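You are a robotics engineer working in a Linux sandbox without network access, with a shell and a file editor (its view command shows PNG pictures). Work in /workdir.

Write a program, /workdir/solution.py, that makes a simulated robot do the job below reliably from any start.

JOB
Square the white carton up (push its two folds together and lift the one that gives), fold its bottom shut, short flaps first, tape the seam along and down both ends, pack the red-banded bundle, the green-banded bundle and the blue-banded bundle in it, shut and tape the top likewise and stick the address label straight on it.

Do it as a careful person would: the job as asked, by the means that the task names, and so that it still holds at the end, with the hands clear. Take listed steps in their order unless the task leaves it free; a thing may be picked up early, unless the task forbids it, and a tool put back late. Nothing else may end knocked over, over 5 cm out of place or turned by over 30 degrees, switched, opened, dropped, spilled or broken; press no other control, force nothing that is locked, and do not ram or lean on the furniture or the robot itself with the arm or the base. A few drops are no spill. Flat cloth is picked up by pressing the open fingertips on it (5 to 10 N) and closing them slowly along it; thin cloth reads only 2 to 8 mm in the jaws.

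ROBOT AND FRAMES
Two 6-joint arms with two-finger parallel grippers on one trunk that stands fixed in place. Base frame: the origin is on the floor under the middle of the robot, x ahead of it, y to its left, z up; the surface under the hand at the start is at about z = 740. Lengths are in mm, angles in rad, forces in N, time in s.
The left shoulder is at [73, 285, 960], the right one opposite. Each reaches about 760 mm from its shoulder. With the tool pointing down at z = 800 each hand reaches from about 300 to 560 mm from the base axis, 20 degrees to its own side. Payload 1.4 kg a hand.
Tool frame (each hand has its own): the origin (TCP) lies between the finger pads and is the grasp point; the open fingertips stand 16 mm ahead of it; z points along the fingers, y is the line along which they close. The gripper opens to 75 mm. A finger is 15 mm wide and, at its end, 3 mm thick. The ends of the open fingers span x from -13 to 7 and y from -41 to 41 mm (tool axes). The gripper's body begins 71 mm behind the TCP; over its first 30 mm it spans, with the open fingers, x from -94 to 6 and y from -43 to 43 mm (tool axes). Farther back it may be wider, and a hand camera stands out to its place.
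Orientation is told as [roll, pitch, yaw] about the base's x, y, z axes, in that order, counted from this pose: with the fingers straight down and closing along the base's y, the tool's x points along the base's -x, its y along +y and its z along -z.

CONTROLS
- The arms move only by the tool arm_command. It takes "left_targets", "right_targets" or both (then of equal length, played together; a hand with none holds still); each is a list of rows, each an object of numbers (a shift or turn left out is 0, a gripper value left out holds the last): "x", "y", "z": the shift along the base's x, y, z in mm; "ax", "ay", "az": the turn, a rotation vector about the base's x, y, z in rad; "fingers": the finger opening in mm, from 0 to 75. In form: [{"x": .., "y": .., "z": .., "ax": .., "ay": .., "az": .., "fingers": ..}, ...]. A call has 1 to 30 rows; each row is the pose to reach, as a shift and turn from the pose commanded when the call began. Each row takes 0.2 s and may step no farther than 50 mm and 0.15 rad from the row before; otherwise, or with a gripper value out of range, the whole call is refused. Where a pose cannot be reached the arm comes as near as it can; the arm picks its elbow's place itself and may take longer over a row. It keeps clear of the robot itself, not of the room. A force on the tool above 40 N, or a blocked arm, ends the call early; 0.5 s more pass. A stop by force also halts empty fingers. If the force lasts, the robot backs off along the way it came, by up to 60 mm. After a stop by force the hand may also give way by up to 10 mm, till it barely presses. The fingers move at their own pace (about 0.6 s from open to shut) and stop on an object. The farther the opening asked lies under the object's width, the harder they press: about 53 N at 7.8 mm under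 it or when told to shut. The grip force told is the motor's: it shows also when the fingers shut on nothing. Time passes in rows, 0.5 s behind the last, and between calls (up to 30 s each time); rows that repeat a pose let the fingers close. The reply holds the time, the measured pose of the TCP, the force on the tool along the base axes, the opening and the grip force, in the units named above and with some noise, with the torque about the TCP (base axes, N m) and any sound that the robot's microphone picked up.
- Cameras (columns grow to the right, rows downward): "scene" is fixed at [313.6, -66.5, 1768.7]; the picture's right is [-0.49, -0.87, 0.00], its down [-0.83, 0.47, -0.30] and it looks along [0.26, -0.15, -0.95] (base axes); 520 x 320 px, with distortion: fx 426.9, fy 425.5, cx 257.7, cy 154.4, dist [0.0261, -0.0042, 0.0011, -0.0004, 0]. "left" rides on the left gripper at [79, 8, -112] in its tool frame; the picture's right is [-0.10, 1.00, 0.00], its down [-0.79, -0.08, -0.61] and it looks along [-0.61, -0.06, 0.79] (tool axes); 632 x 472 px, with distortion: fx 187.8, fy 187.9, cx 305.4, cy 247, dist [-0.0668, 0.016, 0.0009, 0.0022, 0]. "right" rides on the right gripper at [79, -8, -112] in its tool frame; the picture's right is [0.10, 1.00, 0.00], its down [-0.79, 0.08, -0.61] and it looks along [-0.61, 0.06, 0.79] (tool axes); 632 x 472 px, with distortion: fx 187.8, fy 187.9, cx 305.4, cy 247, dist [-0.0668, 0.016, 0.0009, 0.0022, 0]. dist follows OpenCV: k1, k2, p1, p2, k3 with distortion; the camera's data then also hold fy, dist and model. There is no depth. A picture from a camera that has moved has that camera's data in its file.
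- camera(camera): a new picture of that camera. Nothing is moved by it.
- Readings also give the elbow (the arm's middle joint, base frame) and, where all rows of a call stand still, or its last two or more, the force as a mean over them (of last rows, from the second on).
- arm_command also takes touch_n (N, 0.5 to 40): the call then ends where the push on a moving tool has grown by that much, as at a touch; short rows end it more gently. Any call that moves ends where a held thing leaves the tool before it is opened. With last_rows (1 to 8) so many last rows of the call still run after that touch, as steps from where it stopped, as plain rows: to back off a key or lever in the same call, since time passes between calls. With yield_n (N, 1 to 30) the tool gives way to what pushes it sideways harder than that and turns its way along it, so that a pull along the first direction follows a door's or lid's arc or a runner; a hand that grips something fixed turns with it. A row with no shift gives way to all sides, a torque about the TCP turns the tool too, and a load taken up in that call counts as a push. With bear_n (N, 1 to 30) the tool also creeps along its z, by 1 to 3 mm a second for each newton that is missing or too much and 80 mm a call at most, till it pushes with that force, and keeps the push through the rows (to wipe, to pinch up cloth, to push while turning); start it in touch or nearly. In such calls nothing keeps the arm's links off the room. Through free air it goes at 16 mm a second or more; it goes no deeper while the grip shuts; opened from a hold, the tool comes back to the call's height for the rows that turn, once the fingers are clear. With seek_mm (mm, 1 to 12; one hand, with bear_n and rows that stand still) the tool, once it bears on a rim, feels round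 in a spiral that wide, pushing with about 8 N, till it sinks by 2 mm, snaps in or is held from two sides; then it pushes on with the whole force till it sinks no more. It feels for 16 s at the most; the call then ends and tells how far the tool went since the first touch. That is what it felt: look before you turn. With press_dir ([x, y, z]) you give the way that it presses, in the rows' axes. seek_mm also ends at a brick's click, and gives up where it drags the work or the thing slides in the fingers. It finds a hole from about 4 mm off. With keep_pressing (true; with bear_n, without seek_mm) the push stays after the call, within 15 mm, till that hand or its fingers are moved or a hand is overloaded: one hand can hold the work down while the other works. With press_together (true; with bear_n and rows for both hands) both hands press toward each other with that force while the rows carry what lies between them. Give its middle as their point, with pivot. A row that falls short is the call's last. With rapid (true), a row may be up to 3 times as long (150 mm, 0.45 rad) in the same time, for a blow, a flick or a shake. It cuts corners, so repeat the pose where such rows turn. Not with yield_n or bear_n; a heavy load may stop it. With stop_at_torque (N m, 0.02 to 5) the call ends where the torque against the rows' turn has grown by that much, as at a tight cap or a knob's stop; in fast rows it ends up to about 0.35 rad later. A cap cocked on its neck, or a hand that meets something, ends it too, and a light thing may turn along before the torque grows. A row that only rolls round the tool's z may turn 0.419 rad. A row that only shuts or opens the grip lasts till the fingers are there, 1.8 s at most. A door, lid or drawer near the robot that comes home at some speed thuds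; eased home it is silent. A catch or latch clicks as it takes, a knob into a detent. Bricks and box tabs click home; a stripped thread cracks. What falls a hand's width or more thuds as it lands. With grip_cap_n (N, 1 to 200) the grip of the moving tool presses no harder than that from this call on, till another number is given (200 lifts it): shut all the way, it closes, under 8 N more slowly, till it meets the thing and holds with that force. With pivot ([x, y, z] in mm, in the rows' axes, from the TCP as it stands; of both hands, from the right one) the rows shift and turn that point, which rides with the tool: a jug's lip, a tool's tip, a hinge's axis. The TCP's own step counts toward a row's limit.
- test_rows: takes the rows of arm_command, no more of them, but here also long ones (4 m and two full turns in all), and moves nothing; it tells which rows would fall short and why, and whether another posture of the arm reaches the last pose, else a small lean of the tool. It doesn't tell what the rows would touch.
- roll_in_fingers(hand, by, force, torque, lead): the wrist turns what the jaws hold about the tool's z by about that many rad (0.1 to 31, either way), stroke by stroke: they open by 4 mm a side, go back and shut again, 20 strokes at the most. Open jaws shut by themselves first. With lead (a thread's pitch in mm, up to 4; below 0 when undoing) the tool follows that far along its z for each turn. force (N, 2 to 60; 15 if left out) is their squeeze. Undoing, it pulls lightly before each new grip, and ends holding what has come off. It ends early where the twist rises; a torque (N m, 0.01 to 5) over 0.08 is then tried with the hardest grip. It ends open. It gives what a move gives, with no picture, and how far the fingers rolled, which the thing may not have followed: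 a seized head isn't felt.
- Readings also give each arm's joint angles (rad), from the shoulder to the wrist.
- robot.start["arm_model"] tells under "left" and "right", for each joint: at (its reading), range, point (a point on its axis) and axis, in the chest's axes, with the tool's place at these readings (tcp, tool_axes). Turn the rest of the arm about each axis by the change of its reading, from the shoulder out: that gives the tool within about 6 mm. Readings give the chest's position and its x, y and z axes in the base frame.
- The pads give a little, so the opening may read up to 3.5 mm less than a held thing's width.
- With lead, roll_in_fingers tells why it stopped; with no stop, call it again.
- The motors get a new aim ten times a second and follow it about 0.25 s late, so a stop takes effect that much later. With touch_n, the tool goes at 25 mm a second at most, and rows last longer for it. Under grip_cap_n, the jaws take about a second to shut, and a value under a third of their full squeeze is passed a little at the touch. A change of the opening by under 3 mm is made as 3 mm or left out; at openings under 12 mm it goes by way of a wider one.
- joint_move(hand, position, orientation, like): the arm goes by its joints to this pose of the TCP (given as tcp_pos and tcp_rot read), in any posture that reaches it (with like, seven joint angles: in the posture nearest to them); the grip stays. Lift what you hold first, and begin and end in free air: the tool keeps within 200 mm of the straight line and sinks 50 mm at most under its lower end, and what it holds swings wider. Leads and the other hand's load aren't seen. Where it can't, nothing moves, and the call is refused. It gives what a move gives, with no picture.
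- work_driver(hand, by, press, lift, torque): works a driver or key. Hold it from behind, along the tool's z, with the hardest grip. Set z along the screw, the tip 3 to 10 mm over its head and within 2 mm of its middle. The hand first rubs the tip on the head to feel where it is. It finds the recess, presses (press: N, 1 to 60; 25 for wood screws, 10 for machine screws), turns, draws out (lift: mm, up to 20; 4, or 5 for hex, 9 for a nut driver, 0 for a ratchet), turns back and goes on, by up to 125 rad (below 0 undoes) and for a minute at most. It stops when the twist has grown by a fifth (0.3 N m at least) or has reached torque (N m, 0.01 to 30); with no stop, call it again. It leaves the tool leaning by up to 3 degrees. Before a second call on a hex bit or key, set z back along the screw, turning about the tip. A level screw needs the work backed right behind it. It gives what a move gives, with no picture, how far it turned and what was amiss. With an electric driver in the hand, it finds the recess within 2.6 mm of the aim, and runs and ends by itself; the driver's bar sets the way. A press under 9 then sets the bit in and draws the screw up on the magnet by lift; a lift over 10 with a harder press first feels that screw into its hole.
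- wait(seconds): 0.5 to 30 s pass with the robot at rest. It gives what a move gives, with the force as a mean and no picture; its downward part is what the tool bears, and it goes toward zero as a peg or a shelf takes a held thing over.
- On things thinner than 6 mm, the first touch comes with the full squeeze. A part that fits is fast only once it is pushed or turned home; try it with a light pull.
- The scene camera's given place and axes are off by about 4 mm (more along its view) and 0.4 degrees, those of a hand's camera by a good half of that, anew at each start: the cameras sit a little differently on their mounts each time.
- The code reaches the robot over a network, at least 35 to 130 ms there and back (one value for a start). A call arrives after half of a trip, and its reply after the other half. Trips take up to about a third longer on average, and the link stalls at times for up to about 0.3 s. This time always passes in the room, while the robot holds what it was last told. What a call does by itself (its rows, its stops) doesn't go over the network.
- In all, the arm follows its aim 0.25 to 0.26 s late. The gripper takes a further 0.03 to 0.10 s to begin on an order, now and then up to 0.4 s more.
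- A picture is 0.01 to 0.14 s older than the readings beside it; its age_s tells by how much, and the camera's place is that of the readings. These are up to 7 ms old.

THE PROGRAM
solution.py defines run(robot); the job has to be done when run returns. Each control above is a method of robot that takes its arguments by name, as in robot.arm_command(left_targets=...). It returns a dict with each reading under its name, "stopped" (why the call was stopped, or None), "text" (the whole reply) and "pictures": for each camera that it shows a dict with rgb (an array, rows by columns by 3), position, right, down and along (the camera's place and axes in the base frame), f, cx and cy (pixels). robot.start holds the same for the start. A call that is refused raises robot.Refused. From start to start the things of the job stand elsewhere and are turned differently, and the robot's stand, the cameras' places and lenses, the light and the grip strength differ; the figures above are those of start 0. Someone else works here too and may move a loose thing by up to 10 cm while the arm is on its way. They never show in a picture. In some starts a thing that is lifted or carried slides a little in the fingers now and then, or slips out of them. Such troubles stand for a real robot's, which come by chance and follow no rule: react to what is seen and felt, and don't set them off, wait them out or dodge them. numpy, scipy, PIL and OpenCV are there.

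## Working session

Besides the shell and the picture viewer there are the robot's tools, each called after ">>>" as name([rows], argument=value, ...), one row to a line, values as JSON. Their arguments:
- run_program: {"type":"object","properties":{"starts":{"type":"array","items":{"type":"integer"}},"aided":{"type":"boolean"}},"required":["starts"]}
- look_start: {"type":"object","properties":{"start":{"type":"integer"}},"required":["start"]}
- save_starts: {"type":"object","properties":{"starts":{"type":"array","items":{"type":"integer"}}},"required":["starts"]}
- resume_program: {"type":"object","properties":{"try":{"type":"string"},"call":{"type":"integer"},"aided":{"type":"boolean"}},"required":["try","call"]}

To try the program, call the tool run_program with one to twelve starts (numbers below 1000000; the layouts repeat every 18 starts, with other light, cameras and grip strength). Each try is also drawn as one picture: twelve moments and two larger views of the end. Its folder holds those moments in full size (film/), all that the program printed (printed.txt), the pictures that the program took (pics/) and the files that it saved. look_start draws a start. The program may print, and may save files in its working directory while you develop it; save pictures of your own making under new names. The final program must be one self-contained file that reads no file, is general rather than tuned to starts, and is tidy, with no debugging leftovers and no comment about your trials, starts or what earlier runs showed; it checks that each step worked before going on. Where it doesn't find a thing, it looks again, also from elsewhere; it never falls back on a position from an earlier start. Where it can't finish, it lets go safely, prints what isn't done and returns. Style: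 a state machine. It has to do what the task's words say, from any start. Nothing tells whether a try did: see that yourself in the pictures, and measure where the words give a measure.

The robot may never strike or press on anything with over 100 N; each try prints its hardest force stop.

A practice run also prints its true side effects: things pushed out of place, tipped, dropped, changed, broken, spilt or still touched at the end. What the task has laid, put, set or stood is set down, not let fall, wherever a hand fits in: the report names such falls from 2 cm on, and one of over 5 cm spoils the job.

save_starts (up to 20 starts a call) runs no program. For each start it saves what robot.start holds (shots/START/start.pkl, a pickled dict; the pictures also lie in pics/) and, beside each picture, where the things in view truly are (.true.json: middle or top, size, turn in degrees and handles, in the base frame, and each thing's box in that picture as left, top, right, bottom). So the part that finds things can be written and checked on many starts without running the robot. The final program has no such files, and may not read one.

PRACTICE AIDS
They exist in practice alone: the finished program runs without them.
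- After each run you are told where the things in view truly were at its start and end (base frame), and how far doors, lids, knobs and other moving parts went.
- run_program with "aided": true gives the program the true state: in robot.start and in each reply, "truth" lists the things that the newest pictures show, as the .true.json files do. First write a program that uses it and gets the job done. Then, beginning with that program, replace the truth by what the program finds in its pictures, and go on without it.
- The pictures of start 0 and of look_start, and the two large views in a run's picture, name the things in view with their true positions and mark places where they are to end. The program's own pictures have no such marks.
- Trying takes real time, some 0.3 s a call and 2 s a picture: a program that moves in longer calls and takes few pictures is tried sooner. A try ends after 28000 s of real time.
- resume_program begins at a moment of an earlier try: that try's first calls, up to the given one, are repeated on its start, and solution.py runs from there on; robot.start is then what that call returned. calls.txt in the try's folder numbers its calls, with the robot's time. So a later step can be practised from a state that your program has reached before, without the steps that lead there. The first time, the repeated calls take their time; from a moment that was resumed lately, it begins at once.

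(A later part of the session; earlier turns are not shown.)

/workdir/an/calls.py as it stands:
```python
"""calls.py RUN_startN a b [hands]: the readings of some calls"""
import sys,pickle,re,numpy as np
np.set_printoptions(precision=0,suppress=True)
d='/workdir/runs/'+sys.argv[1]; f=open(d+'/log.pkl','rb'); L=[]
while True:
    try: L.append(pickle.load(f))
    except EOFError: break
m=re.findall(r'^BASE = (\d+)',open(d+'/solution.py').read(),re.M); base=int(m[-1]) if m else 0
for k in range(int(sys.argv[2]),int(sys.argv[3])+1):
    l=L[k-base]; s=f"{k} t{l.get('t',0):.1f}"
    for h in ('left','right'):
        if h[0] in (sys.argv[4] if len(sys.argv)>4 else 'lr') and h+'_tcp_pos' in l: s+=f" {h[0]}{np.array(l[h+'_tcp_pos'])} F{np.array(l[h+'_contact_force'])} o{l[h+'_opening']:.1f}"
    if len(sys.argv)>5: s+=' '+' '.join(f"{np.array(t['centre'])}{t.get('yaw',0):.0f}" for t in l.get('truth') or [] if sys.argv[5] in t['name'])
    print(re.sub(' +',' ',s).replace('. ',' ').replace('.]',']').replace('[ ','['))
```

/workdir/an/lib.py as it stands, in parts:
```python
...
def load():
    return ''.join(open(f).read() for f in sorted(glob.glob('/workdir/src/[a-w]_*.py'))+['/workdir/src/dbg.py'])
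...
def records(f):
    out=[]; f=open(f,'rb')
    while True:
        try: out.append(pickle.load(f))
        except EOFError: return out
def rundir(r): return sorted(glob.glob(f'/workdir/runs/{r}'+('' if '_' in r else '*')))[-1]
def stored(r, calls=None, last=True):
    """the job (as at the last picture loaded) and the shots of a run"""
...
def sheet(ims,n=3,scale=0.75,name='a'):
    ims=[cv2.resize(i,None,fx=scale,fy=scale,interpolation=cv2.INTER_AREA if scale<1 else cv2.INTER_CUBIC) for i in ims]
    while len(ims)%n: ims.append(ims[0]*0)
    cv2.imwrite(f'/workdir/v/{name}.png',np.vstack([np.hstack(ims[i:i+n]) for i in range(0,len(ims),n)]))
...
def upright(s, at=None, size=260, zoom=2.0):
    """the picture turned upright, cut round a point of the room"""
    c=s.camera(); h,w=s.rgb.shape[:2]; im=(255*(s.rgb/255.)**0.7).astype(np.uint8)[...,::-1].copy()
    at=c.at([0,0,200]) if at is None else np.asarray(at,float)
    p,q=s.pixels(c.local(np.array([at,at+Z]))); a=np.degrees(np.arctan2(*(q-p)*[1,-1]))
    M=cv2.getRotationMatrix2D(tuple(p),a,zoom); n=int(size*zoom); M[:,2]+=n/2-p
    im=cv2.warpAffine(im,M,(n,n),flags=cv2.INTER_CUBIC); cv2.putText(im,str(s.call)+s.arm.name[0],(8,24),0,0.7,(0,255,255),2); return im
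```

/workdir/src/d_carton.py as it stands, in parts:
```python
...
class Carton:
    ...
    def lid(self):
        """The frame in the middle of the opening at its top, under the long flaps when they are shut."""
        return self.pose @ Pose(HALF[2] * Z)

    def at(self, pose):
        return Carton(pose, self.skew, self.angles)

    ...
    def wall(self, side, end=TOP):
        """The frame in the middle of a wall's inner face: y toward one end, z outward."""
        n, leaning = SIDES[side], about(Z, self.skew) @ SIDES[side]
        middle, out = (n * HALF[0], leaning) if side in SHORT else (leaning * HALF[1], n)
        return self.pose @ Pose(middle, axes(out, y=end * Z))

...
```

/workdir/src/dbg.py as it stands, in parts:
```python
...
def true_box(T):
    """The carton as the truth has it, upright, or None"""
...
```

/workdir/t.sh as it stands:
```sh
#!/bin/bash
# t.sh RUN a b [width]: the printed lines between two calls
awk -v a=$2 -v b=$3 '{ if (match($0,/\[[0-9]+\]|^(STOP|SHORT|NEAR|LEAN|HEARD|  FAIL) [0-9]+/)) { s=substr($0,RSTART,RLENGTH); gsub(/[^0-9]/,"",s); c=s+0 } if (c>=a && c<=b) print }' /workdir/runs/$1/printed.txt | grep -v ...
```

```bash
cd /workdir; cat src/k_shut.py
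```

```text
# ---------------------------------------------------------------- folding the flaps shut

HEEL_TIP, HEEL_WAY = np.array([-12.0, 0, 15]), unit([81.0, 0, 80])      # the ridge behind the shut fingers
SPRUNG = 51 * DEG                                                       # where a flap rests that has been shut
SHUT = {(side, TOP): math.pi / 2 for side in SIDES}
LID_GUESSES = [SHUT | {(side, TOP): SPRUNG for side in sides} for sides in ((), ('front',), ('back',), LONG)]
PADDLE = np.array([-40, 65.0, -58])                                     # on the broad back of an open finger
SHORT_STROKE = [(12, 17, 35, 7.5), (25, 15, 35, 8), (40, 12, 35, 7.5), (55, 8, 35, 7), (70, 2, 30, 6.5),
                (85, -6, 25, 6.5), (96, -14, 20, 7), (104, -21, 18, 7),
                (104, -21, 18, 7)]                                      # the flap's angle, the heel's slope and overlap, the force
LONG_STROKE = [(12, 12, 9.5), (25, 10, 10.5), (37, 8, 11.5), (50, 6, 12), (60, 4, 11), (72, 2, 9.5), (83, 0, 9),
               (90, 0, 10)]                                             # the flap's angle, the paddle's roll, the force


def heel_step(spot, way, slope, back, push, yaw=0, roll=0):
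    """The heel on a spot, some way back from the fingertips, which point along a way and rise by a slope."""
    ahead = about(Z, yaw * DEG) @ way * math.cos(slope * DEG) + Z * math.sin(slope * DEG)
    R = axes(ahead, x=Z) @ about(Z, roll * DEG) @ axes(HEEL_WAY, x=X).T
    point = HEEL_TIP - back * HEEL_WAY - Y * np.sign(R[2, 1]) * (3 + 0.22 * back) * min(1, abs(roll) / 15)
    return Step(placed(spot, R, point), push, 0, point)


def short_stroke(carton, side, yaw=0, roll=0, shift=0):
    """The heel bears on the free edge of a short flap, and slides it in and down from where it stands."""
    way, now = -carton.wall(side).R[:, 2], carton.angles[side, TOP] / DEG
    stages = [stage for stage in SHORT_STROKE if stage[0] > now + 8]
    stages = [(now, stages[0][1], 35, force) for force in (3, 6.5)] + stages
    return [heel_step(carton.flap(side, TOP, angle * DEG).at([shift, FLAP, BOARD]) - 8 * Z * (angle < 90), way, slope,
                      back, force * (0.15 * way * (angle < 80) - Z), yaw, roll) for angle, slope, back, force in stages]


def long_step(carton, side, angle, roll, force):
    """The left paddle bears on the left end of a long flap's free edge."""
    along, inward = carton.pose.R[:, 0], -carton.wall(side).R[:, 2]
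    shy = np.interp(angle, (50, 83), (1, 0)) * (side == 'front')    # keeps the upper finger off the right hand's camera
    R = axes(along - (0.14 - 0.12 * shy) * Z, y=-Z) @ about(Z, -SIDES[side][1] * roll * DEG)
    spot = carton.flap(side, TOP, angle * DEG).at([0, FLAP, BOARD]) - (90 + 6 * shy) * along
    return Step(placed(spot, R, PADDLE), force * (0.12 * inward - Z), 75, PADDLE)


def long_stroke(carton, side):
    """The paddle slides a long flap in and down from where it stands."""
    now = carton.angles[side, TOP] / DEG
    stages = [stage for stage in LONG_STROKE if stage[0] > min(now, 70) + 6]
    return [long_step(carton, side, *stage) for stage in [(now, stages[0][1], force) for force in (3, 7)] + stages]


def bridge_step(carton, height, force, back=0, aside=0):
    """The right heel across the free edges of both short flaps."""
    return heel_step(carton.lid.at([back - 3, 25 + aside, height]), -carton.pose.R[:, 0], 0, 59, -force * Z, 0, -8)


def latch_step(carton, height, force):
    """The right fingertips on the folded front flap."""
    return heel_step(carton.lid.at([65, -32, height]), -carton.pose.R[:, 0], -14, 0, -force * Z, 0, -8)


def bear(job, arm, steps, settled=3):
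    """Goes through steps that press down, harder where the tool lags behind and less hard where it runs ahead."""
    extra = 0.0
    for number, step in enumerate(steps):
        for _ in range(3):
            job.follow({arm: [Step(step.pose, step.push - extra * Z, step.fingers, step.point)]}, 60)
            if number > 2 and number % 2: job.trace(number, round(extra, 1))
            behind = lag(arm)[2] * (number >= settled)
            extra = np.clip(extra + 0.12 * behind, -1, 3.5)
            if behind < 9:
                break
        if behind > 22:
            raise Failed('a flap does not give')


def spread(job):
    """Bends the long flap outward that leans in most, since the short ones catch on it."""
    job.rest(job.left)
    carton = find_carton(job, dict.fromkeys(SHORT, (-6, 80)) | dict.fromkeys(LONG, (-12, 28)), along=X)
    own, side = carton.at(Pose()), max(LONG, key=lambda side: carton.angles[side, TOP])
    lean = carton.angles[side, TOP] / DEG
    job.trace('spread', side, round(lean, 1))
    if lean < 0.5:
        return line_up
    angles = np.interp(range(6), (0, 3, 5), (lean, max(-8 - lean, -28), -3)) * DEG
    grips = flap_pinches(side)
    tools, options = own.flap(side, TOP, angles)[:, None] @ grips, []
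    for arm in job.arms:
        score = job.rate(arm, carton.pose @ join(tools, drawn_off(tools[::5])), opening=24, touching=True,
                         ignore=('arm', 'carton')).min(0)
        score = np.minimum(score, hand_room(own, tools[0], 24) / 10) - np.abs(grips.p[:, 0]) / 200
        options.append((score.max(), arm, tools[:, score.argmax()]))
    _, arm, tools = max(options, key=lambda option: option[0])
    pose = pinch_flap(job, arm, tools[0]).pose
    job.follow({arm: [Step(pose @ tool, -6 * Z) for tool in tools] + [Step(pose @ tools[-1])]}, 30)
    job.grip(arm, 30)
    job.move(arm, pose @ drawn_off(tools[-1]), speed=60)
    job.note_carton(job.carton.folded({(side, TOP): 0.0}))
    return line_up


def fold_short(job):
    """Breaks the creases of the short flaps, so that they stay half folded."""
    carton = job.carton
    side = next((side for side in SHORT if carton.angles[side, TOP] < 49 * DEG), None)
    if not side or carton.closing:
        return fold_long
    if max(carton.angles[side, TOP] for side in LONG) > (6 + 2 * job.visits[spread]) * DEG:
        return spread
    arm, options = job.left if side == 'left' else job.right, grid(span(30, 10), span(45, 15), span(25, 25))
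    poses = stack([stack([step.pose for step in short_stroke(carton, side, *one)[1::2]]) for one in options])
    score = np.minimum(job.rate(arm, poses, opening=0, ignore=('arm', 'carton')),
                       hand_room(carton, poses, 0, ('carton ' + side,)) / 15).min(1)
    chosen = options[(score - np.abs(options) @ [1 / 200, 1 / 300, 1 / 300]).argmax()]
    job.rest(job.other(arm))
    carton = hover(job, arm, lambda seen: short_stroke(seen, side, *chosen)[0].pose + 28 * Z, 0)
    steps = short_stroke(carton, side, *chosen)
    bear(job, arm, steps)
    job.follow({arm: [Step(steps[-4].pose), Step(steps[-5].pose + 55 * Z)]}, 80)
    job.note_carton(job.carton.folded({(side, TOP): 55 * DEG}))
    job.rest(job.left)
    find_carton(job, {side: (-6, 80)})
    return fold_short if side == 'left' else line_up


def fold_down(job, side, upto=90):
    """Brings the left hand over a long flap and folds it. Gives the steps beyond an angle, which are left out."""
    eye = job.right if side == 'front' else job.left
    steps = long_stroke(hover(job, job.left, lambda seen: long_stroke(seen, side)[0].pose + 25 * Z, 75, eye), side)
    later = sum(stage[0] > upto for stage in LONG_STROKE)
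    bear(job, job.left, steps[:len(steps) - later])
    return steps[len(steps) - later:]


def holds_lid(job):
    """Whether the left hand still bears on the shut flaps."""
    return job.left.aim.push is not None and abs(lag(job.left)[2]) < 12


def fold_long(job):
    """Holds the short flaps down and folds the long ones over them; the left hand stays to keep all shut."""
    left, right = job.arms
    if not job.carton.closing:
        carton = hover(job, right, lambda seen: bridge_step(seen, 85, 0).pose, 0)
        bear(job, right, [bridge_step(carton, *mark) for mark in ((45, 1), (30, 4, -7), (15, 7, -11), (0, 11, -10))])
        if lag(right)[2] > 10:
            raise Failed('the short flaps do not go down')
        job.note_carton(job.carton.folded({(side, TOP): 95 * DEG for side in SHORT}))
        steps = fold_down(job, 'front', 50)
        job.follow({right: [bridge_step(carton, *mark) for mark in ((8, 0, 0, 4), (40, 0, 35, 8), (100, 0, 85, 10))]}, 80)
        bear(job, left, steps, 0)
    else:
        fold_down(job, 'front')
    job.note_carton(job.carton.folded({(side, TOP): math.pi / 2 for side in (*SHORT, 'front')}))
    carton = hover(job, right, lambda seen: latch_step(seen, 30, 0).pose, 0)
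    bear(job, right, [latch_step(carton, 4, force) for force in (3, 11)])
    job.follow({left: [Step(left.true_pose()), Step(left.true_pose() + 100 * Z)]}, 100)
    fold_down(job, 'back')
    job.move(left, left.aim.pose, push=-12 * Z, point=PADDLE)
    job.follow({right: [latch_step(carton, height, 0) for height in (4, 50)]}, 80)
    job.note_carton(job.carton.folded(SHUT))
    carton = find_carton(job, guesses=LID_GUESSES)
    job.trace('shut')
    if not holds_lid(job) or min(carton.angles[side, TOP] for side in LONG) < 80 * DEG:
        raise Failed('the long flaps are not held shut')
    return swing


def review_flaps(job):
    """Sees how the flaps stand after they had to be let go. Long ones that look shut are folded all the same."""
    wedged = SHUT | {('front', TOP): SPRUNG, ('back', TOP): 0.0}
    if job.carton.closing:
        carton = find_carton(job, dict.fromkeys(LONG, (-6, 64)), [LID_GUESSES[-1], wedged, SHUT])
    else:
        eased = {(side, TOP): min(job.carton.angles[side, TOP], 55 * DEG) for side in SHORT}
        carton = find_carton(job, dict.fromkeys(SHORT, (-6, 84)) | {'front': (-6, 64)}, [eased, wedged])
    job.note_carton(carton.folded({(side, TOP): min(carton.angles[side, TOP], 58 * DEG) for side in LONG}))
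    return line_up
```

```bash
cd /workdir; cat > an/u1.py <<'E'
exec(open('/workdir/an/lib.py').read()); exec(load())
import re
ims=[]
for r in sys.argv[1:]:
    txt=open(rundir(r)+'/printed.txt').read()
    calls=[int(m) for m in re.findall(r'\[(\d+)\] (?:right|left) \[',txt)][-4:]
    job,shots=stored(r,calls)
    for s in shots:
        K=true_box(s.truth); side='right' if s.arm.name=='right' else 'left'
        job2,_=stored(r,[s.call]); K=job2.carton
        ims.append(upright(s,K.wall(side).at([0,25,3]),size=190,zoom=1.7))
sheet(ims,4,1.0)
E
python3 an/u1.py 120_start144 120_start148 120_start150 120_start156
```

```text
(no output)
```

View /workdir/v/a.png

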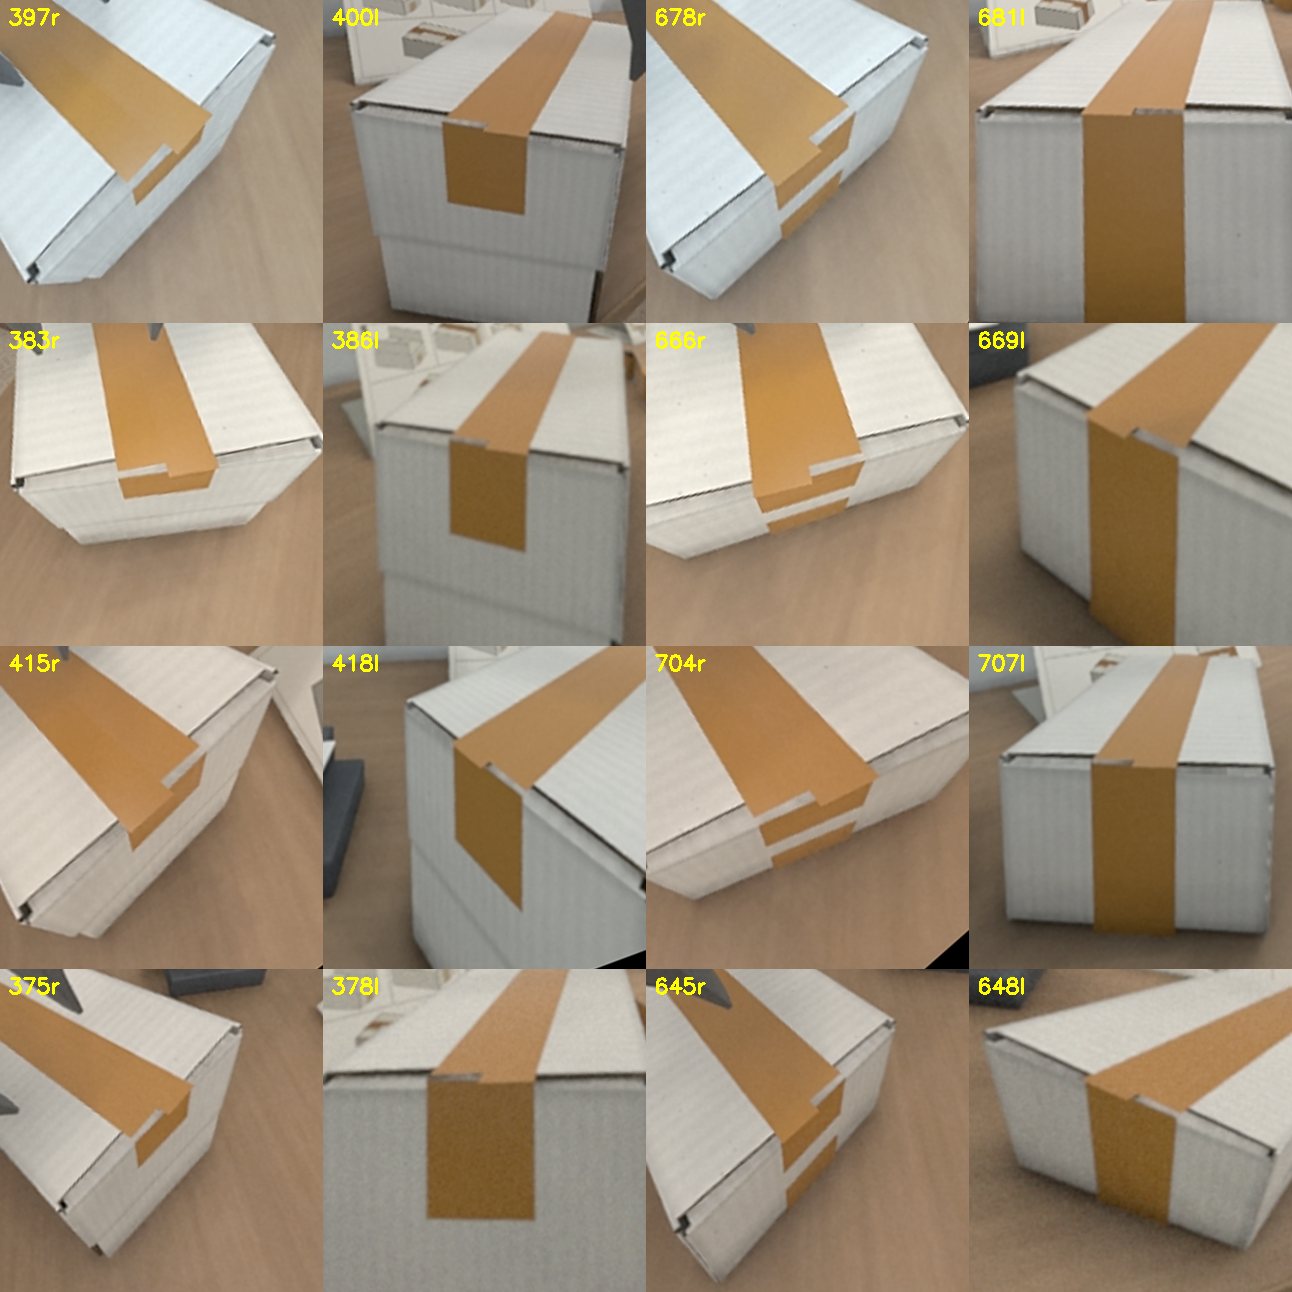

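```bash
cd /workdir; ./t.sh 120_start152 440 560 200 | cut -c1-200 | head -70; grep -c "rip, snap, rip" runs/11[278]*/printed.txt | grep -v ":0"
```

```text
 [442] 126.0 -41.0 85.0 -7.0 | [ 376. -230. 866.] yaw -98 th 88 L90 R90 F90 B90 | l1,-4,-2 r-0,2,4
 [443] 126.0 -13.0 85.0 -6.0 -1.0 | [ 375. -229. 866.] yaw -98 th 88 L90 R90 F90 B90 | l1,-4,-2 r-9,10,16
 [445] 104 22 82 | [ 375. -229. 866.] yaw -98 th 88 L90 R90 F90 B90 | l-1,-1,-2 r-1,-0,2
 [446] 104.0 16.0 82.0 0.0 3.0 | [ 375. -229. 866.] yaw -98 th 88 L90 R90 F90 B90 | l-1,-1,-2 r-0,-10,-9
 [447] 104.0 16.0 82.0 0.0 7.0 | [ 375. -229. 866.] yaw -98 th 88 L90 R90 F90 B90 | l-1,-1,-2 r-1,-6,-3
 [448] 25.0 16.0 82.0 -1.0 7.0 | [ 375. -229. 866.] yaw -98 th 88 L90 R90 F90 B90 | l-1,-1,-2 r-4,-1,0
 [452] -82.0 16.0 29.0 -1.0 7.0 | [ 375. -229. 866.] yaw -98 th 88 L90 R90 F90 B90 | l1,1,-1 r-1,5,4
 [453] -100.0 16.0 18.0 -1.0 7.0 | [ 376. -226. 868.] yaw -98 th 88 L90 R90 F90 B90 | l1,1,-1 r-0,5,5
 [454] -133 -21 -10 | [ 375. -229. 866.] yaw -98 th 88 L90 R90 F90 B90 | l1,1,-0 r-1,1,-2
 [457] steady [12.7 -1.7 1. ] [-75. 0. 3.] | [ 375. -229. 866.] yaw -98 th 88 L90 R90 F90 B90 | l1,1,-0 r1,-1,1
 [464] -126.0 -21.0 -10.0 3.0 | [ 375. -229. 866.] yaw -98 th 88 L90 R90 F90 B90 | l2,0,2 r6,-6,1
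 [466] -126.0 -21.0 -10.0 8.0 | [ 374. -232. 866.] yaw -99 th 88 L90 R90 F90 B90 | l2,2,1 r3,-4,-0
 [467] -126.0 -55.0 0.0 8.0 1.0 | [ 374. -232. 866.] yaw -99 th 88 L90 R90 F90 B90 | l2,2,1 r3,-3,5
 [468] -126.0 -55.0 0.0 | [ 374. -232. 866.] yaw -99 th 88 L90 R90 F90 B90 | l1,2,1 r1,-1,1
 [472] -190 -30 35 | [ 373. -243. 866.] yaw -99 th 88 L90 R90 F90 B90 | l-0,2,-0 r2,-0,5
[472] -> put_gun_down t=1000 real=2553
HEARD 473 snap
 [476] hold (array([-91.12, -25.68, -6.83]), array([ 0.02, 0.01, -0.18])) | no box | l2,0,-1 r-0,1,-4
[481] -> check_tape t=1023 real=2626
 find_carton (-1 -7 2 y-0.9 s-2 0 0 -0 0)
 [488] right [0 5 7 7] [0 0 0 0] | [ 373. -243. 866.] yaw -99 th 88 L90 R90 F90 B90 | l-0,2,-1 r-1,0,-3
 FAIL 488 Failed the tape does not run down the right end at: check_tape:2644
check_tape: the tape does not run down the right end
[491] -> review_flaps t=1049 real=2675
 find_carton (-2 -6 2 y-0.8 s-2 0 0 -1 -1)
[497] -> line_up t=0 real=2721
 find_carton (-2 -5 2 y-0.7 s-2 0 0 -31 -31)
 [505] line up -0.93 0.23 [ 380. -212. 867.48] -100 | [ 373. -243. 866.] yaw -99 th 88 L90 R90 F90 B90 | l-1,0,-1 r1,-1,-5
 [512] 0 0 | [ 373. -244. 866.] yaw -99 th 88 L90 R90 F90 B90 | l1,-0,2 r0,-1,-4
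 [513] 0 3 | [ 371. -244. 866.] yaw -100 th 88 L90 R90 F90 B90 | l1,0,3 r1,0,-3
 [514] 0 8.0 | [ 370. -245. 867.] yaw -100 th 88 L90 R90 F90 B90 | l1,1,4 r2,1,-4
 [515] 2 8.0 | [ 377. -226. 867.] yaw -101 th 88 L90 R90 F90 B90 | l5,-0,1 r5,2,-8
 [516] 3 8.0 | [ 380. -215. 866.] yaw -101 th 88 L90 R90 F90 B90 | l6,1,-1 r7,1,-9
 [517] 3 0 | [ 379. -213. 866.] yaw -101 th 88 L90 R90 F90 B90 | l2,-1,-1 r5,-1,-8
 [518] 3 0 | [ 379. -212. 866.] yaw -101 th 88 L90 R90 F90 B90 | l3,-1,-4 r-2,-0,-3
[518] -> line_up t=1124 real=2818
 FAIL 535 Failed the carton is not to be seen at: line_up:2066 < g:3308 < find_carton:1903
line_up: the carton is not to be seen
[538] -> review_carton t=1190 real=2915
 [542] review [ 0.28 0.39 0.1 0.15 0.42 -0.3 ] | [ 379. -212. 866.] yaw -101 th 88 L90 R90 F90 B90 | l0,-1,-1 r1,-0,-3
[542] -> line_up t=0 real=2927
 FAIL 556 Failed the carton is not to be seen at: line_up:2066 < g:3308 < find_carton:1903
end 556
runs/112_start1/printed.txt:1
runs/112_start11/printed.txt:1
runs/117_start111/printed.txt:1
runs/117_start115/printed.txt:1
runs/117_start117/printed.txt:1
runs/118_start135/printed.txt:1
runs/118_start136/printed.txt:1
runs/118_start139/printed.txt:1
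runs/118_start141/printed.txt:1
runs/118_start142/printed.txt:1
```

```bash
cd /workdir; cat src/j_stand.py src/d_carton.py
```

```text
# ---------------------------------------------------------------- standing the carton up

def carton_corners(carton):
    return np.vstack([carton.flap(side, end).at(grid((-half_width(side), half_width(side)), (0, FLAP), [BOARD]))
                      for side, end in carton.angles])


def sight_carton(job, shot, reach, loose=(), rise=0.01, guesses=({},)):
    """The carton as it shows in a picture, or None. Guesses hold angles of its flaps, the likeliest first."""
    others = [thing for name, thing in job.things.items() if not name.startswith(('carton', 'wall'))]
    fits = [locate_carton(shot, job.carton.folded(angles), reach, dict(loose), rise, others) for angles in guesses]
    found, part = max(fits, key=lambda one: one[1] + 0.08 * (one is fits[0]))
    if part < 0.38:
        return None
    job.note_carton(found.at(found.pose + (job.carton.pose.p - found.pose.p) * Z))
    return found


def find_carton(job, loose=(), guesses=({},), along=None):
    """Looks for the carton from one place above it after another, till two pictures agree.

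    Along is an axis of the carton; looking along it shows best how the boards beside it lean.
    """
    seen, reach = {}, 45
    for number in range(6):
        corners, pose = carton_corners(job.carton), job.carton.pose
        corners = corners[corners[:, 2] > corners[:, 2].max() - 85]
        if along is None or number > 3:
            shot = job.look_from(job.right, corners, (210, 340), 0.65, number > 0)
        else:
            way = pose.R @ along * np.sign(pose.local(job.right.base) @ along)
            shot = job.look_from(job.right, corners, (250, 360), 0.93, number > 0, unit(Z + 0.85 * way))
        found = sight_carton(job, shot, reach, loose, guesses=guesses)
        for earlier, other in seen.items() if found else ():
            if norm(carton_corners(found) - carton_corners(other)).max() < 14:
                both = (fit_carton([earlier, shot], one, loose) for one in (found, other))
                job.note_carton(max(both, key=lambda one: one[1])[0])
                return job.carton
        seen, reach = (seen | {shot: found}, 45) if found else (seen, 130)
    raise Failed('the carton is not to be seen')


def glance(job, arm):
    """The carton as an arm sees it from where it stands, so that the arm's errors there drop out."""
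    return sight_carton(job, job.shot(arm), 30, rise=4) or job.carton


def hover(job, arm, pose, fingers, eye=None):
    """Brings a hand to a pose that is given by a function of the carton, and gives the carton as seen then."""
    job.travel(arm, pose(job.carton), fingers)
    carton = glance(job, eye or arm)
    job.move(arm, pose(carton))
    job.settle(arm, 1.5)
    return carton


def hand_room(carton, poses, opening, ignore=()):
    """How far the hand keeps from the carton at each of the tool poses."""
    balls = hand_balls(opening)
    centres = poses.at(balls[:, :3])
    return np.min([(part.distance(centres) - balls[:, 3]).min(-1) for name, part in carton.blocks().items()
                   if not name.startswith(ignore)], 0)


def flap_pinches(side):
    """Tool poses, in a flap's frame, that take it by the free edge."""
    turns = np.concatenate([about(Z, span(72, 8) * DEG) @ axes(-Y, y=s * Z) for s in (1, -1)])
    return join(*(placed([x, FLAP - 10, BOARD / 2], turns, [-3, 0, 4]) for x in span(half_width(side) - 21, 18)))


def pinches(carton, end):
    """Tool poses, in the carton's frame, that take one of the flaps at one of its ends."""
    return join(*(carton.at(Pose()).flap(side, end) @ flap_pinches(side) for side in SIDES))


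def drawn_off(grips):
    """Pinches of a flap, in the carton's frame, drawn back clear of its edge."""
    return grips + 45 * unit(np.sign(grips.p[..., 2:]) * Z - grips.R[..., 2])


def plan_carry(job, carton, end, goals, worth):
    """The score, the arm, the pinch at one end and the goal that serve best to carry the carton."""
    grips, options = pinches(carton, end), []
    room = np.minimum(hand_room(carton.at(Pose()), grips, 24) / 10, 1 - 0.2 * (np.abs(grips.p[:, 0]) > 95))
    grips, room = grips[room > 0.25], room[room > 0.25]
    for arm in job.arms:
        ease = dict(opening=24, touching=True, ignore=('arm', 'carton'))
        first = np.min([room] + [job.rate(arm, carton.pose @ tools, **ease) for tools in (grips, drawn_off(grips))], 0)
        among = np.argsort(-first)[:120]
        ends = goals[:, None] @ grips[among]
        last = np.minimum(np.minimum(arm.reach(ends)[1], arm.reach(ends + 40 * Z)[1]) / 0.25, 1)
        score = np.minimum(last, first[among])
        score = np.where(score > 0.25, score + 0.2 * (last + first[among]) + worth[:, None], -9)
        i, j = np.unravel_index(np.argsort(-score, axis=None)[:80], score.shape)
        score = np.where(job.rate(arm, ends[i, j], **ease) > 0.4, score[i, j], -9)
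        options.append((score.max(), arm, grips[among[j[score.argmax()]]], goals[i[score.argmax()]]))
    return max(options, key=lambda option: option[0])


def pinch_flap(job, arm, grip):
    """Shuts the fingers on a flap, and gives the carton as the hand has seen it."""
    job.rest(job.other(arm))
    carton = hover(job, arm, lambda seen: seen.pose @ drawn_off(grip), 30)
    job.move(arm, carton.pose @ grip, speed=50)
    job.settle(arm, 2.5, 1)
    job.trace('at the flap')
    if not 1 < job.grip(arm, 0) < 5:
        job.move(arm, carton.pose @ drawn_off(grip), 30)
        raise Failed("the carton's flap was not gripped")
    return carton


def carry_carton(job, arm, grip, goal):
    """Takes the carton by a flap and stands it at a goal."""
    pinch_flap(job, arm, grip)
    job.take(arm, 'carton', grip, job.carton.at(Pose()).balls(), 0.9)
    job.shift(arm, 30 * Z, speed=60)
    job.trace('lifted')
    set_carton_down(job, arm, goal)


def set_carton_down(job, arm, goal):
    pose, away = goal @ arm.grasp, goal @ drawn_off(arm.grasp)
    job.travel(arm, pose + 30 * Z, pace=0.7)
    job.settle(arm, 3, 1)
    job.trace('carried')
    job.move(arm, pose, speed=40)
    job.move(arm, pose, push=-1.5 * Z, speed=40)
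    job.trace('down')
    job.grip(arm, 30)
    job.note_carton(job.carton.at(goal).righted())
    job.move(arm, away, speed=60)
    job.trace('let go')


def plan_swivel(job, goal):
    """The score of turning the lying carton clockwise to a goal, and the poses of both tools.

    One hand pushes on the edge of its near upper flap, the other on the far one.
    """
    own, options = job.carton.at(Pose()), []
    path = stack([job.carton.pose.toward(goal, part) for part in np.linspace(0, 1, 5)])
    room = job.table_room(path[1:].at(own.balls()[:, :3]), ('carton',), 140).min()
    slants = grid(span(20, 10), span(40, 10), (0, 180))
    turns = about(X, slants[:, 0] * DEG) @ about(Y, slants[:, 1] * DEG) @ about(Z, slants[:, 2] * DEG) @ READ_UPRIGHT
    for arm, end in ((job.left, BOTTOM), (job.right, TOP)):
        flap = own.flap('front', end)
        pushes = flap @ placed([-70 * arm.side * flap.R[0, 0], FLAP + 9, 0], turns, -6 * Z)
        away = Pose(flap.R @ [0, 15, 0]) @ pushes
        poses = join(path[:1, None] @ away + 45 * Z, path[:1, None] @ away, path[:, None] @ pushes,
                     path[-1:, None] @ away, path[-1:, None] @ away + 45 * Z)
        score = job.rate(arm, poses, opening=0, ignore=('arm', 'carton')).min(0) - np.abs(slants) @ [0.008, 0.004, 0]
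        options.append([(score[k], poses[:, k], arm.balls(arm.reach(poses[::2, k])[0], 0)) for k in np.argsort(-score)[:12]])
    pairs = []
    for (first, left, (ours, radii)), (second, right, (theirs, _)) in product(*options):
        between = min(apart((one, radii), (other, radii)) for one, other in zip(ours, theirs))
        pairs.append((min(first, second, room / 25, 0.2 + between / 30), {job.left: left, job.right: right}))
    return max(pairs, key=lambda pair: pair[0])


def swivel(job, goal, tools):
    job.rest(job.right)
    for arm in job.arms:
        job.travel(arm, tools[arm][0], 0)
    job.follow({arm: [Step(pose) for pose in tools[arm][1:]] for arm in job.arms}, 60)
    job.note_carton(job.carton.at(goal))
    job.trace('swivelled')


def stand_up(job):
    """Stands the carton on its top flaps; first it is turned, if no hand gets at a bottom flap."""
    job.rest(job.left)
    carton = find_carton(job, along=Z)
    if abs(carton.skew) > 25 * DEG:
        raise Failed('the carton has not stayed open')
    changes = grid(span(60, 30), span(60, 30), np.arange(-48, 100, 12))
    goals = slid(work_place(job, ON_FLAPS), changes)
    room = job.table_room(goals.at(grid((-113, 0, 113), (-78, 0, 78), [-120])), ('carton',), 35)
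    worth = np.tile(np.minimum(room / 15, 1) - np.abs(changes) @ [0.001, 0.001, 0.002] - 1, 2)
    goals = join(*(goals @ Pose(R=about(axis, math.pi)) for axis in (X, Y)))
    score, *plan = plan_carry(job, carton, BOTTOM, goals, worth)
    options = []
    for angle, drift in grid((25, 35, 45, 55), (-1, -0.6, 0, 0.5, 1)) if score < 0.8 else ():
        goal = slid(carton.pose, (0, 0, -angle)) + about(Z, -angle / 2 * DEG) @ carton.pose.R[:, 2] * angle * drift
        ease, tools = plan_swivel(job, goal)
        if ease > 0.2:
            later = plan_carry(job, carton.at(slid(goal, (-12, 0, 6))), BOTTOM, goals, worth)[0]
            options.append((min(later, 0.4 + ease) - angle / 200, goal, tools))
    best = max(options, key=lambda option: option[0], default=(-9,))
    job.trace('stand', round(score, 2), round(best[0], 2))
    if max(score, best[0]) < -1:
        raise Failed('the carton cannot be stood up')
    if best[0] > score + 0.2:
        swivel(job, *best[1:])
        return stand_up
    carry_carton(job, *plan)
    return line_up


def line_up(job):
    """Sets the standing carton where both hands can work at its top."""
    job.rest(job.left)
    carton = find_carton(job)
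    work = work_place(job, carton.pose.p[2])
    here, there = work_scores(job, stack([carton.pose, work]))
    job.trace('line up', round(here, 2), round(there, 2), work.p, round(yaw_of(work) / DEG))
    if here > min(0.5, 0.7 * there) or np.max(np.divide(carton.pose.gap(work), (11, 4 * DEG))) < 1:
        return pack if carton.taped and len(job.packed) < len(BANDS) else fold_short
    if carton.closing:
        score, *plan = plan_slide(job, work)
    else:
        score, *plan = plan_carry(job, carton, TOP, stack([work, slid(work, (0, 0, 180))]), np.zeros(2))
    if score < 0:
        raise Failed('the carton cannot be set in place')
    (carry_between if carton.closing else carry_carton)(job, *plan)
    return line_up


# ---------------------------------------------------------------- the carton

HALF = np.array([110.0, 75.0, 50.5])    # inner half sizes; x along the seam, z toward the top flaps
BOARD, FLAP = 3.0, 77.0
SIDES = {'left': -X, 'right': X, 'front': -Y, 'back': Y}
SHORT, LONG = ('left', 'right'), ('front', 'back')
TOP, BOTTOM = 1, -1
ON_FLAPS, ON_BOTTOM = TABLE + HALF[2] + FLAP, TABLE + HALF[2] + BOARD    # the height of its middle as it stands


def half_width(side):
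    return HALF[1] if side in SHORT else HALF[0]


def cut_edges(width):
    """The three cut edges of both faces of a flap, and the far side of the brown strip on its free edge."""
    rows = []
    for z, face in ((BOARD, Z), (0, -Z)):
        rows += edge((-width, FLAP, z), (width, FLAP, z), Y, face, spacing=7)
        rows += edge((-width, FLAP, z), (width, FLAP, z), -face, Y, face, spacing=10)
        for s in (1, -1):
            rows += edge((s * width, 0, z), (s * width, FLAP, z), s * X, face, spacing=7)
    return Outline(whiteness, rows)


CUT_EDGES = {side: cut_edges(half_width(side) - 2.4) for side in SIDES}
CREASES = {(side, s): Outline(whiteness, edge((-half_width(side), s, BOARD), (half_width(side), s, BOARD), s * Y,
                                              spacing=7)) for side in SIDES for s in (1, -1)}
CORNERS = {(side, s): Outline(whiteness, edge((s * (half_width(side) + 1), -48, BOARD),
                                              (s * (half_width(side) + 1), 48, BOARD), s * X, spacing=7))
           for side in SIDES for s in (1, -1)}


class Carton:
    """The opened carton: its pose, how far it is out of square, and how far each flap is folded in."""

    def __init__(self, pose, skew=0.0, angles=None):
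        self.pose, self.skew = pose, skew
        self.angles = {(side, end): 0.0 for side in SIDES for end in (TOP, BOTTOM)} | (angles or {})

    @property
    def taped(self):
        return self.angles['front', BOTTOM] > 1

    @property
    def closing(self):
        """Whether a long flap at the top has been folded over the short ones."""
        return max(self.angles[side, TOP] for side in LONG) > 30 * DEG

    @property
    def lid(self):
        """The frame in the middle of the opening at its top, under the long flaps when they are shut."""
        return self.pose @ Pose(HALF[2] * Z)

    def at(self, pose):
        return Carton(pose, self.skew, self.angles)

    def folded(self, angles):
        return Carton(self.pose, self.skew, self.angles | angles)

    def righted(self):
        """The standing carton with its sides and ends renamed, so that its top is up and its left is to the left."""
        carton = self
        for axis, wrong in ((X, self.pose.R[2, 2] < 0), (Z, self.pose.R[1, 0] > 0)):
            if wrong:
                R = about(axis, math.pi)
                names = {side: max(SIDES, key=lambda other: SIDES[other] @ R @ SIDES[side]) for side in SIDES}
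                angles = {(names[side], end * round(R[2, 2])): angle for (side, end), angle in carton.angles.items()}
                carton = Carton(carton.pose @ Pose(R=R), carton.skew * R[2, 2], angles)
        return carton

    def wall(self, side, end=TOP):
        """The frame in the middle of a wall's inner face: y toward one end, z outward."""
        n, leaning = SIDES[side], about(Z, self.skew) @ SIDES[side]
        middle, out = (n * HALF[0], leaning) if side in SHORT else (leaning * HALF[1], n)
        return self.pose @ Pose(middle, axes(out, y=end * Z))

    def flap(self, side, end, angle=None):
        """The frame in the middle of a flap's crease: y toward its free edge, z out of its outer face."""
        angle = self.angles[side, end] if angle is None else angle
        return self.wall(side, end) @ Pose([0, 46.5 if side in SHORT else 50.5, 0], about(X, -angle))

    def blocks(self):
        parts = {}
        for side in SIDES:
            width = half_width(side)
            parts[f'carton {side} wall'] = block(self.wall(side), (-width, -50.5, 0), (width, 50.5, BOARD))
            for end in (TOP, BOTTOM):
                parts[f'carton {side} flap {end}'] = block(self.flap(side, end), (3 - width, 0, 0),
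                                                           (width - 3, FLAP, BOARD))
        return parts

    def balls(self):
        spots = [part.pose.at(grid(span(part.half[0] - 4, 40), span(part.half[1] - 4, 40), [0]))
                 for part in self.blocks().values()]
        return np.insert(np.vstack(spots), 3, 5, 1)

    def outline(self, without=()):
        """The edges at which the white board may stand out from what lies behind it."""
        walls, parts = {side: self.wall(side) for side in SIDES}, []
        for side, wall in walls.items():
            for s in (1, -1):
                neighbour = max(walls.values(), key=lambda other: s * other.R[:, 2] @ wall.R[:, 0])
                parts.append(CORNERS[side, s].at(wall).beside(neighbour.R[:, 2]))
            for end in (end for end in (TOP, BOTTOM) if (side, end) not in without):
                flap, cut = self.flap(side, end), CUT_EDGES[side]
                shut = sum(self.angles[other, end] > 85 * DEG for other in LONG)
                if shut and (side in SHORT or end == BOTTOM):
                    cut = cut[:0]
                elif shut == 2:
                    cut = cut[cut.points[:, 1] < FLAP - 1]
                parts += [cut.at(flap), CREASES[side, -1].at(flap).beside(wall.R[:, 2]),
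                          CREASES[side, 1].at(self.flap(side, end, 0)).beside(flap.R[:, 2])]
        return Outline(whiteness, np.vstack([part.rows for part in parts]))


def flap_angle(shot, carton, side, angles):
    """The one of some angles at which the edges of a top flap show best; the nearer to its last, the better."""
    walls, edges = [part for name, part in carton.blocks().items() if f'{side} flap {TOP}' not in name], CUT_EDGES[side]
    flaps = carton.flap(side, TOP, angles)
    inner, outer = (shot.colour_at(whiteness, flaps.at(edges.points + gap * edges.out), walls) for gap in (-2.5, 2.5))
    shown = edges.faces(flaps.inverse().at(shot.camera().p))
    scores = np.nansum(np.clip(inner - outer, -0.4, 0.7) * shown, -1)
    return angles[(scores - 3 * np.abs(angles - carton.angles[side, TOP])).argmax()]


def fit_carton(shots, carton, loose, rise=0.01, blocks=()):
    def model(x):
        angles = {(side, TOP): carton.angles[side, TOP] + change * DEG for side, change in zip(SIDES, x[5:])}
        return Carton(slid(carton.pose, x[:3]) + x[3] * Z, carton.skew + x[4] * DEG, carton.angles | angles)

    spread = [8, 8, 3, rise, 0.01 if carton.taped else 1.5]
    spread += [4 if side in loose else 0.7 if carton.angles[side, TOP] < 85 * DEG else 0.01 for side in SIDES]
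    x, doubt, part = fit(shots, lambda x: model(x).outline(), spread, (*carton.blocks().values(), *blocks), (5, 3, 2, 2))
    return model(x), part * (doubt[:3].max() < 1.5 + rise / 3)


def locate_carton(shot, carton, reach, loose, rise=0.01, blocks=()):
    """Seeks the carton near where it was; loose gives the range of angles of those top flaps that have moved.

    Gives the carton and how much of it was found, 0 if too little.
    """
    found, loose = [], {side: ends for side, ends in loose.items() if carton.angles[side, TOP] < 85 * DEG}
    for skew in carton.skew + span(0 if max(carton.angles.values()) > 0.5 or reach < 35 else 12, 4) * DEG:
        firm = Carton(Pose(), skew, carton.angles).outline([(side, TOP) for side in loose])
        points, eye = carton.pose.at(firm.points), shot.camera().p
        firm = firm[~np.any([part.hides(eye, points) for part in (*carton.blocks().values(), *blocks)], 0)]
        if len(firm.points) < 10:
            return carton, 0.0
        pose = search([shot], firm, carton.pose, reach, reach / 4, min(reach / 3, 10), 12 / reach ** 2)
        guess = Carton(pose, skew, carton.angles)
        found.append(fit_carton([shot], guess, loose, rise, blocks))
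        for side, ends in loose.items():
            guess = guess.folded({(side, TOP): flap_angle(shot, guess, side, np.arange(*ends, 1.5) * DEG)})
            if abs(guess.angles[side, TOP] - carton.angles[side, TOP]) > 3 * DEG:
                found.append(fit_carton([shot], guess, loose, rise, blocks))
    return max(found, key=lambda one: one[1])
```

```bash
cd /workdir; cat > an/u2.py <<'E'
exec(open('/workdir/an/lib.py').read()); exec(load())
ims=[]
for a in sys.argv[1:]:
    r,c=a.split(':'); job,(s,)=stored(r,[int(c)]); K=job.carton
    ims.append(upright(s,K.lid.at([50,0,-20]),size=320,zoom=1.4))
sheet(ims,3,1.0)
E
python3 an/u2.py 120_start152:488 120_start147:279 120_start147:281; python3 - <<'E'
import pickle
exec(open('/workdir/an/lib.py').read()); exec(load())
print([x[0] for x in records('/workdir/runs/120_start147/shots.pkl') if 250<x[0]<335])
print([x[0] for x in records('/workdir/runs/120_start152/shots.pkl') if 470<x[0]<560])
E
./t.sh 120_start152 425 444 200 | cut -c1-200; python3 an/calls.py 120_start152 437 446 r
```

```text
[256, 263, 280, 282, 284, 287, 295, 298, 314, 323, 325, 327, 332, 334]
[476, 483, 486, 488, 493, 495, 497, 499, 502, 505, 521, 523, 526, 529, 532, 535, 540, 542, 544, 546, 548, 551, 554, 556]
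 [433] hold (array([-90.75, -25.66, -6.39]), array([ 0.08, -0.23, -0.84])) | [ 375. -230. 865.] yaw -98 th 88 L90 R90 F90 B90 | l-1,-3,-1 r-1,-1,-4
 [436] hold (array([-90.22, -25.33, -6.71]), array([0. , 0.05, 0.17])) | [ 375. -230. 866.] yaw -98 th 88 L90 R90 F90 B90 | l-1,-3,-2 r1,1,-1
[436] -> tape t=0 real=2251
 [437] 140 -41 85 | [ 375. -230. 866.] yaw -98 th 88 L90 R90 F90 B90 | l-1,-3,-2 r0,-0,-3
 [442] 126.0 -41.0 85.0 -7.0 | [ 376. -230. 866.] yaw -98 th 88 L90 R90 F90 B90 | l1,-4,-2 r-0,2,4
 [443] 126.0 -13.0 85.0 -6.0 -1.0 | [ 375. -229. 866.] yaw -98 th 88 L90 R90 F90 B90 | l1,-4,-2 r-9,10,16
437 t921.7 r[351 -387 1090] F[-0 -1 -3] o21.8
438 t922.6 r[351 -387 1090] F[2 0 -8] o21.8
439 t923.7 r[351 -386 1095] F[-0 3 -2] o21.8
440 t924.5 r[351 -388 1096] F[2 1 -0] o21.8
441 t925.4 r[351 -387 1096] F[-0 0 -3] o21.8
442 t927.9 r[353 -369 1097] F[-1 -7 -4] o21.8
443 t929.5 r[352 -365 1137] F[-1 -5 -4] o21.8
444 t930.4 r[355 -342 1137] F[-1 -1 -4] o21.8
445 t934.1 r[355 -339 1158] F[0 -1 -4] o21.8
446 t935.7 r[355 -340 1140] F[-1 0 -5] o21.8Traceback (most recent call last):
  File "/workdir/an/u2.py", line 4, in <module>
    r,c=a.split(':'); job,(s,)=stored(r,[int(c)]); K=job.carton
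                          ^^^^
ValueError: not enough values to unpack (expected 1, got 0)
```

```bash
cd /workdir; python3 an/u2.py 120_start152:488 120_start147:280 120_start147:282 120_start152:486 120_start147:263 120_start147:256
```

```text
(no output)
```

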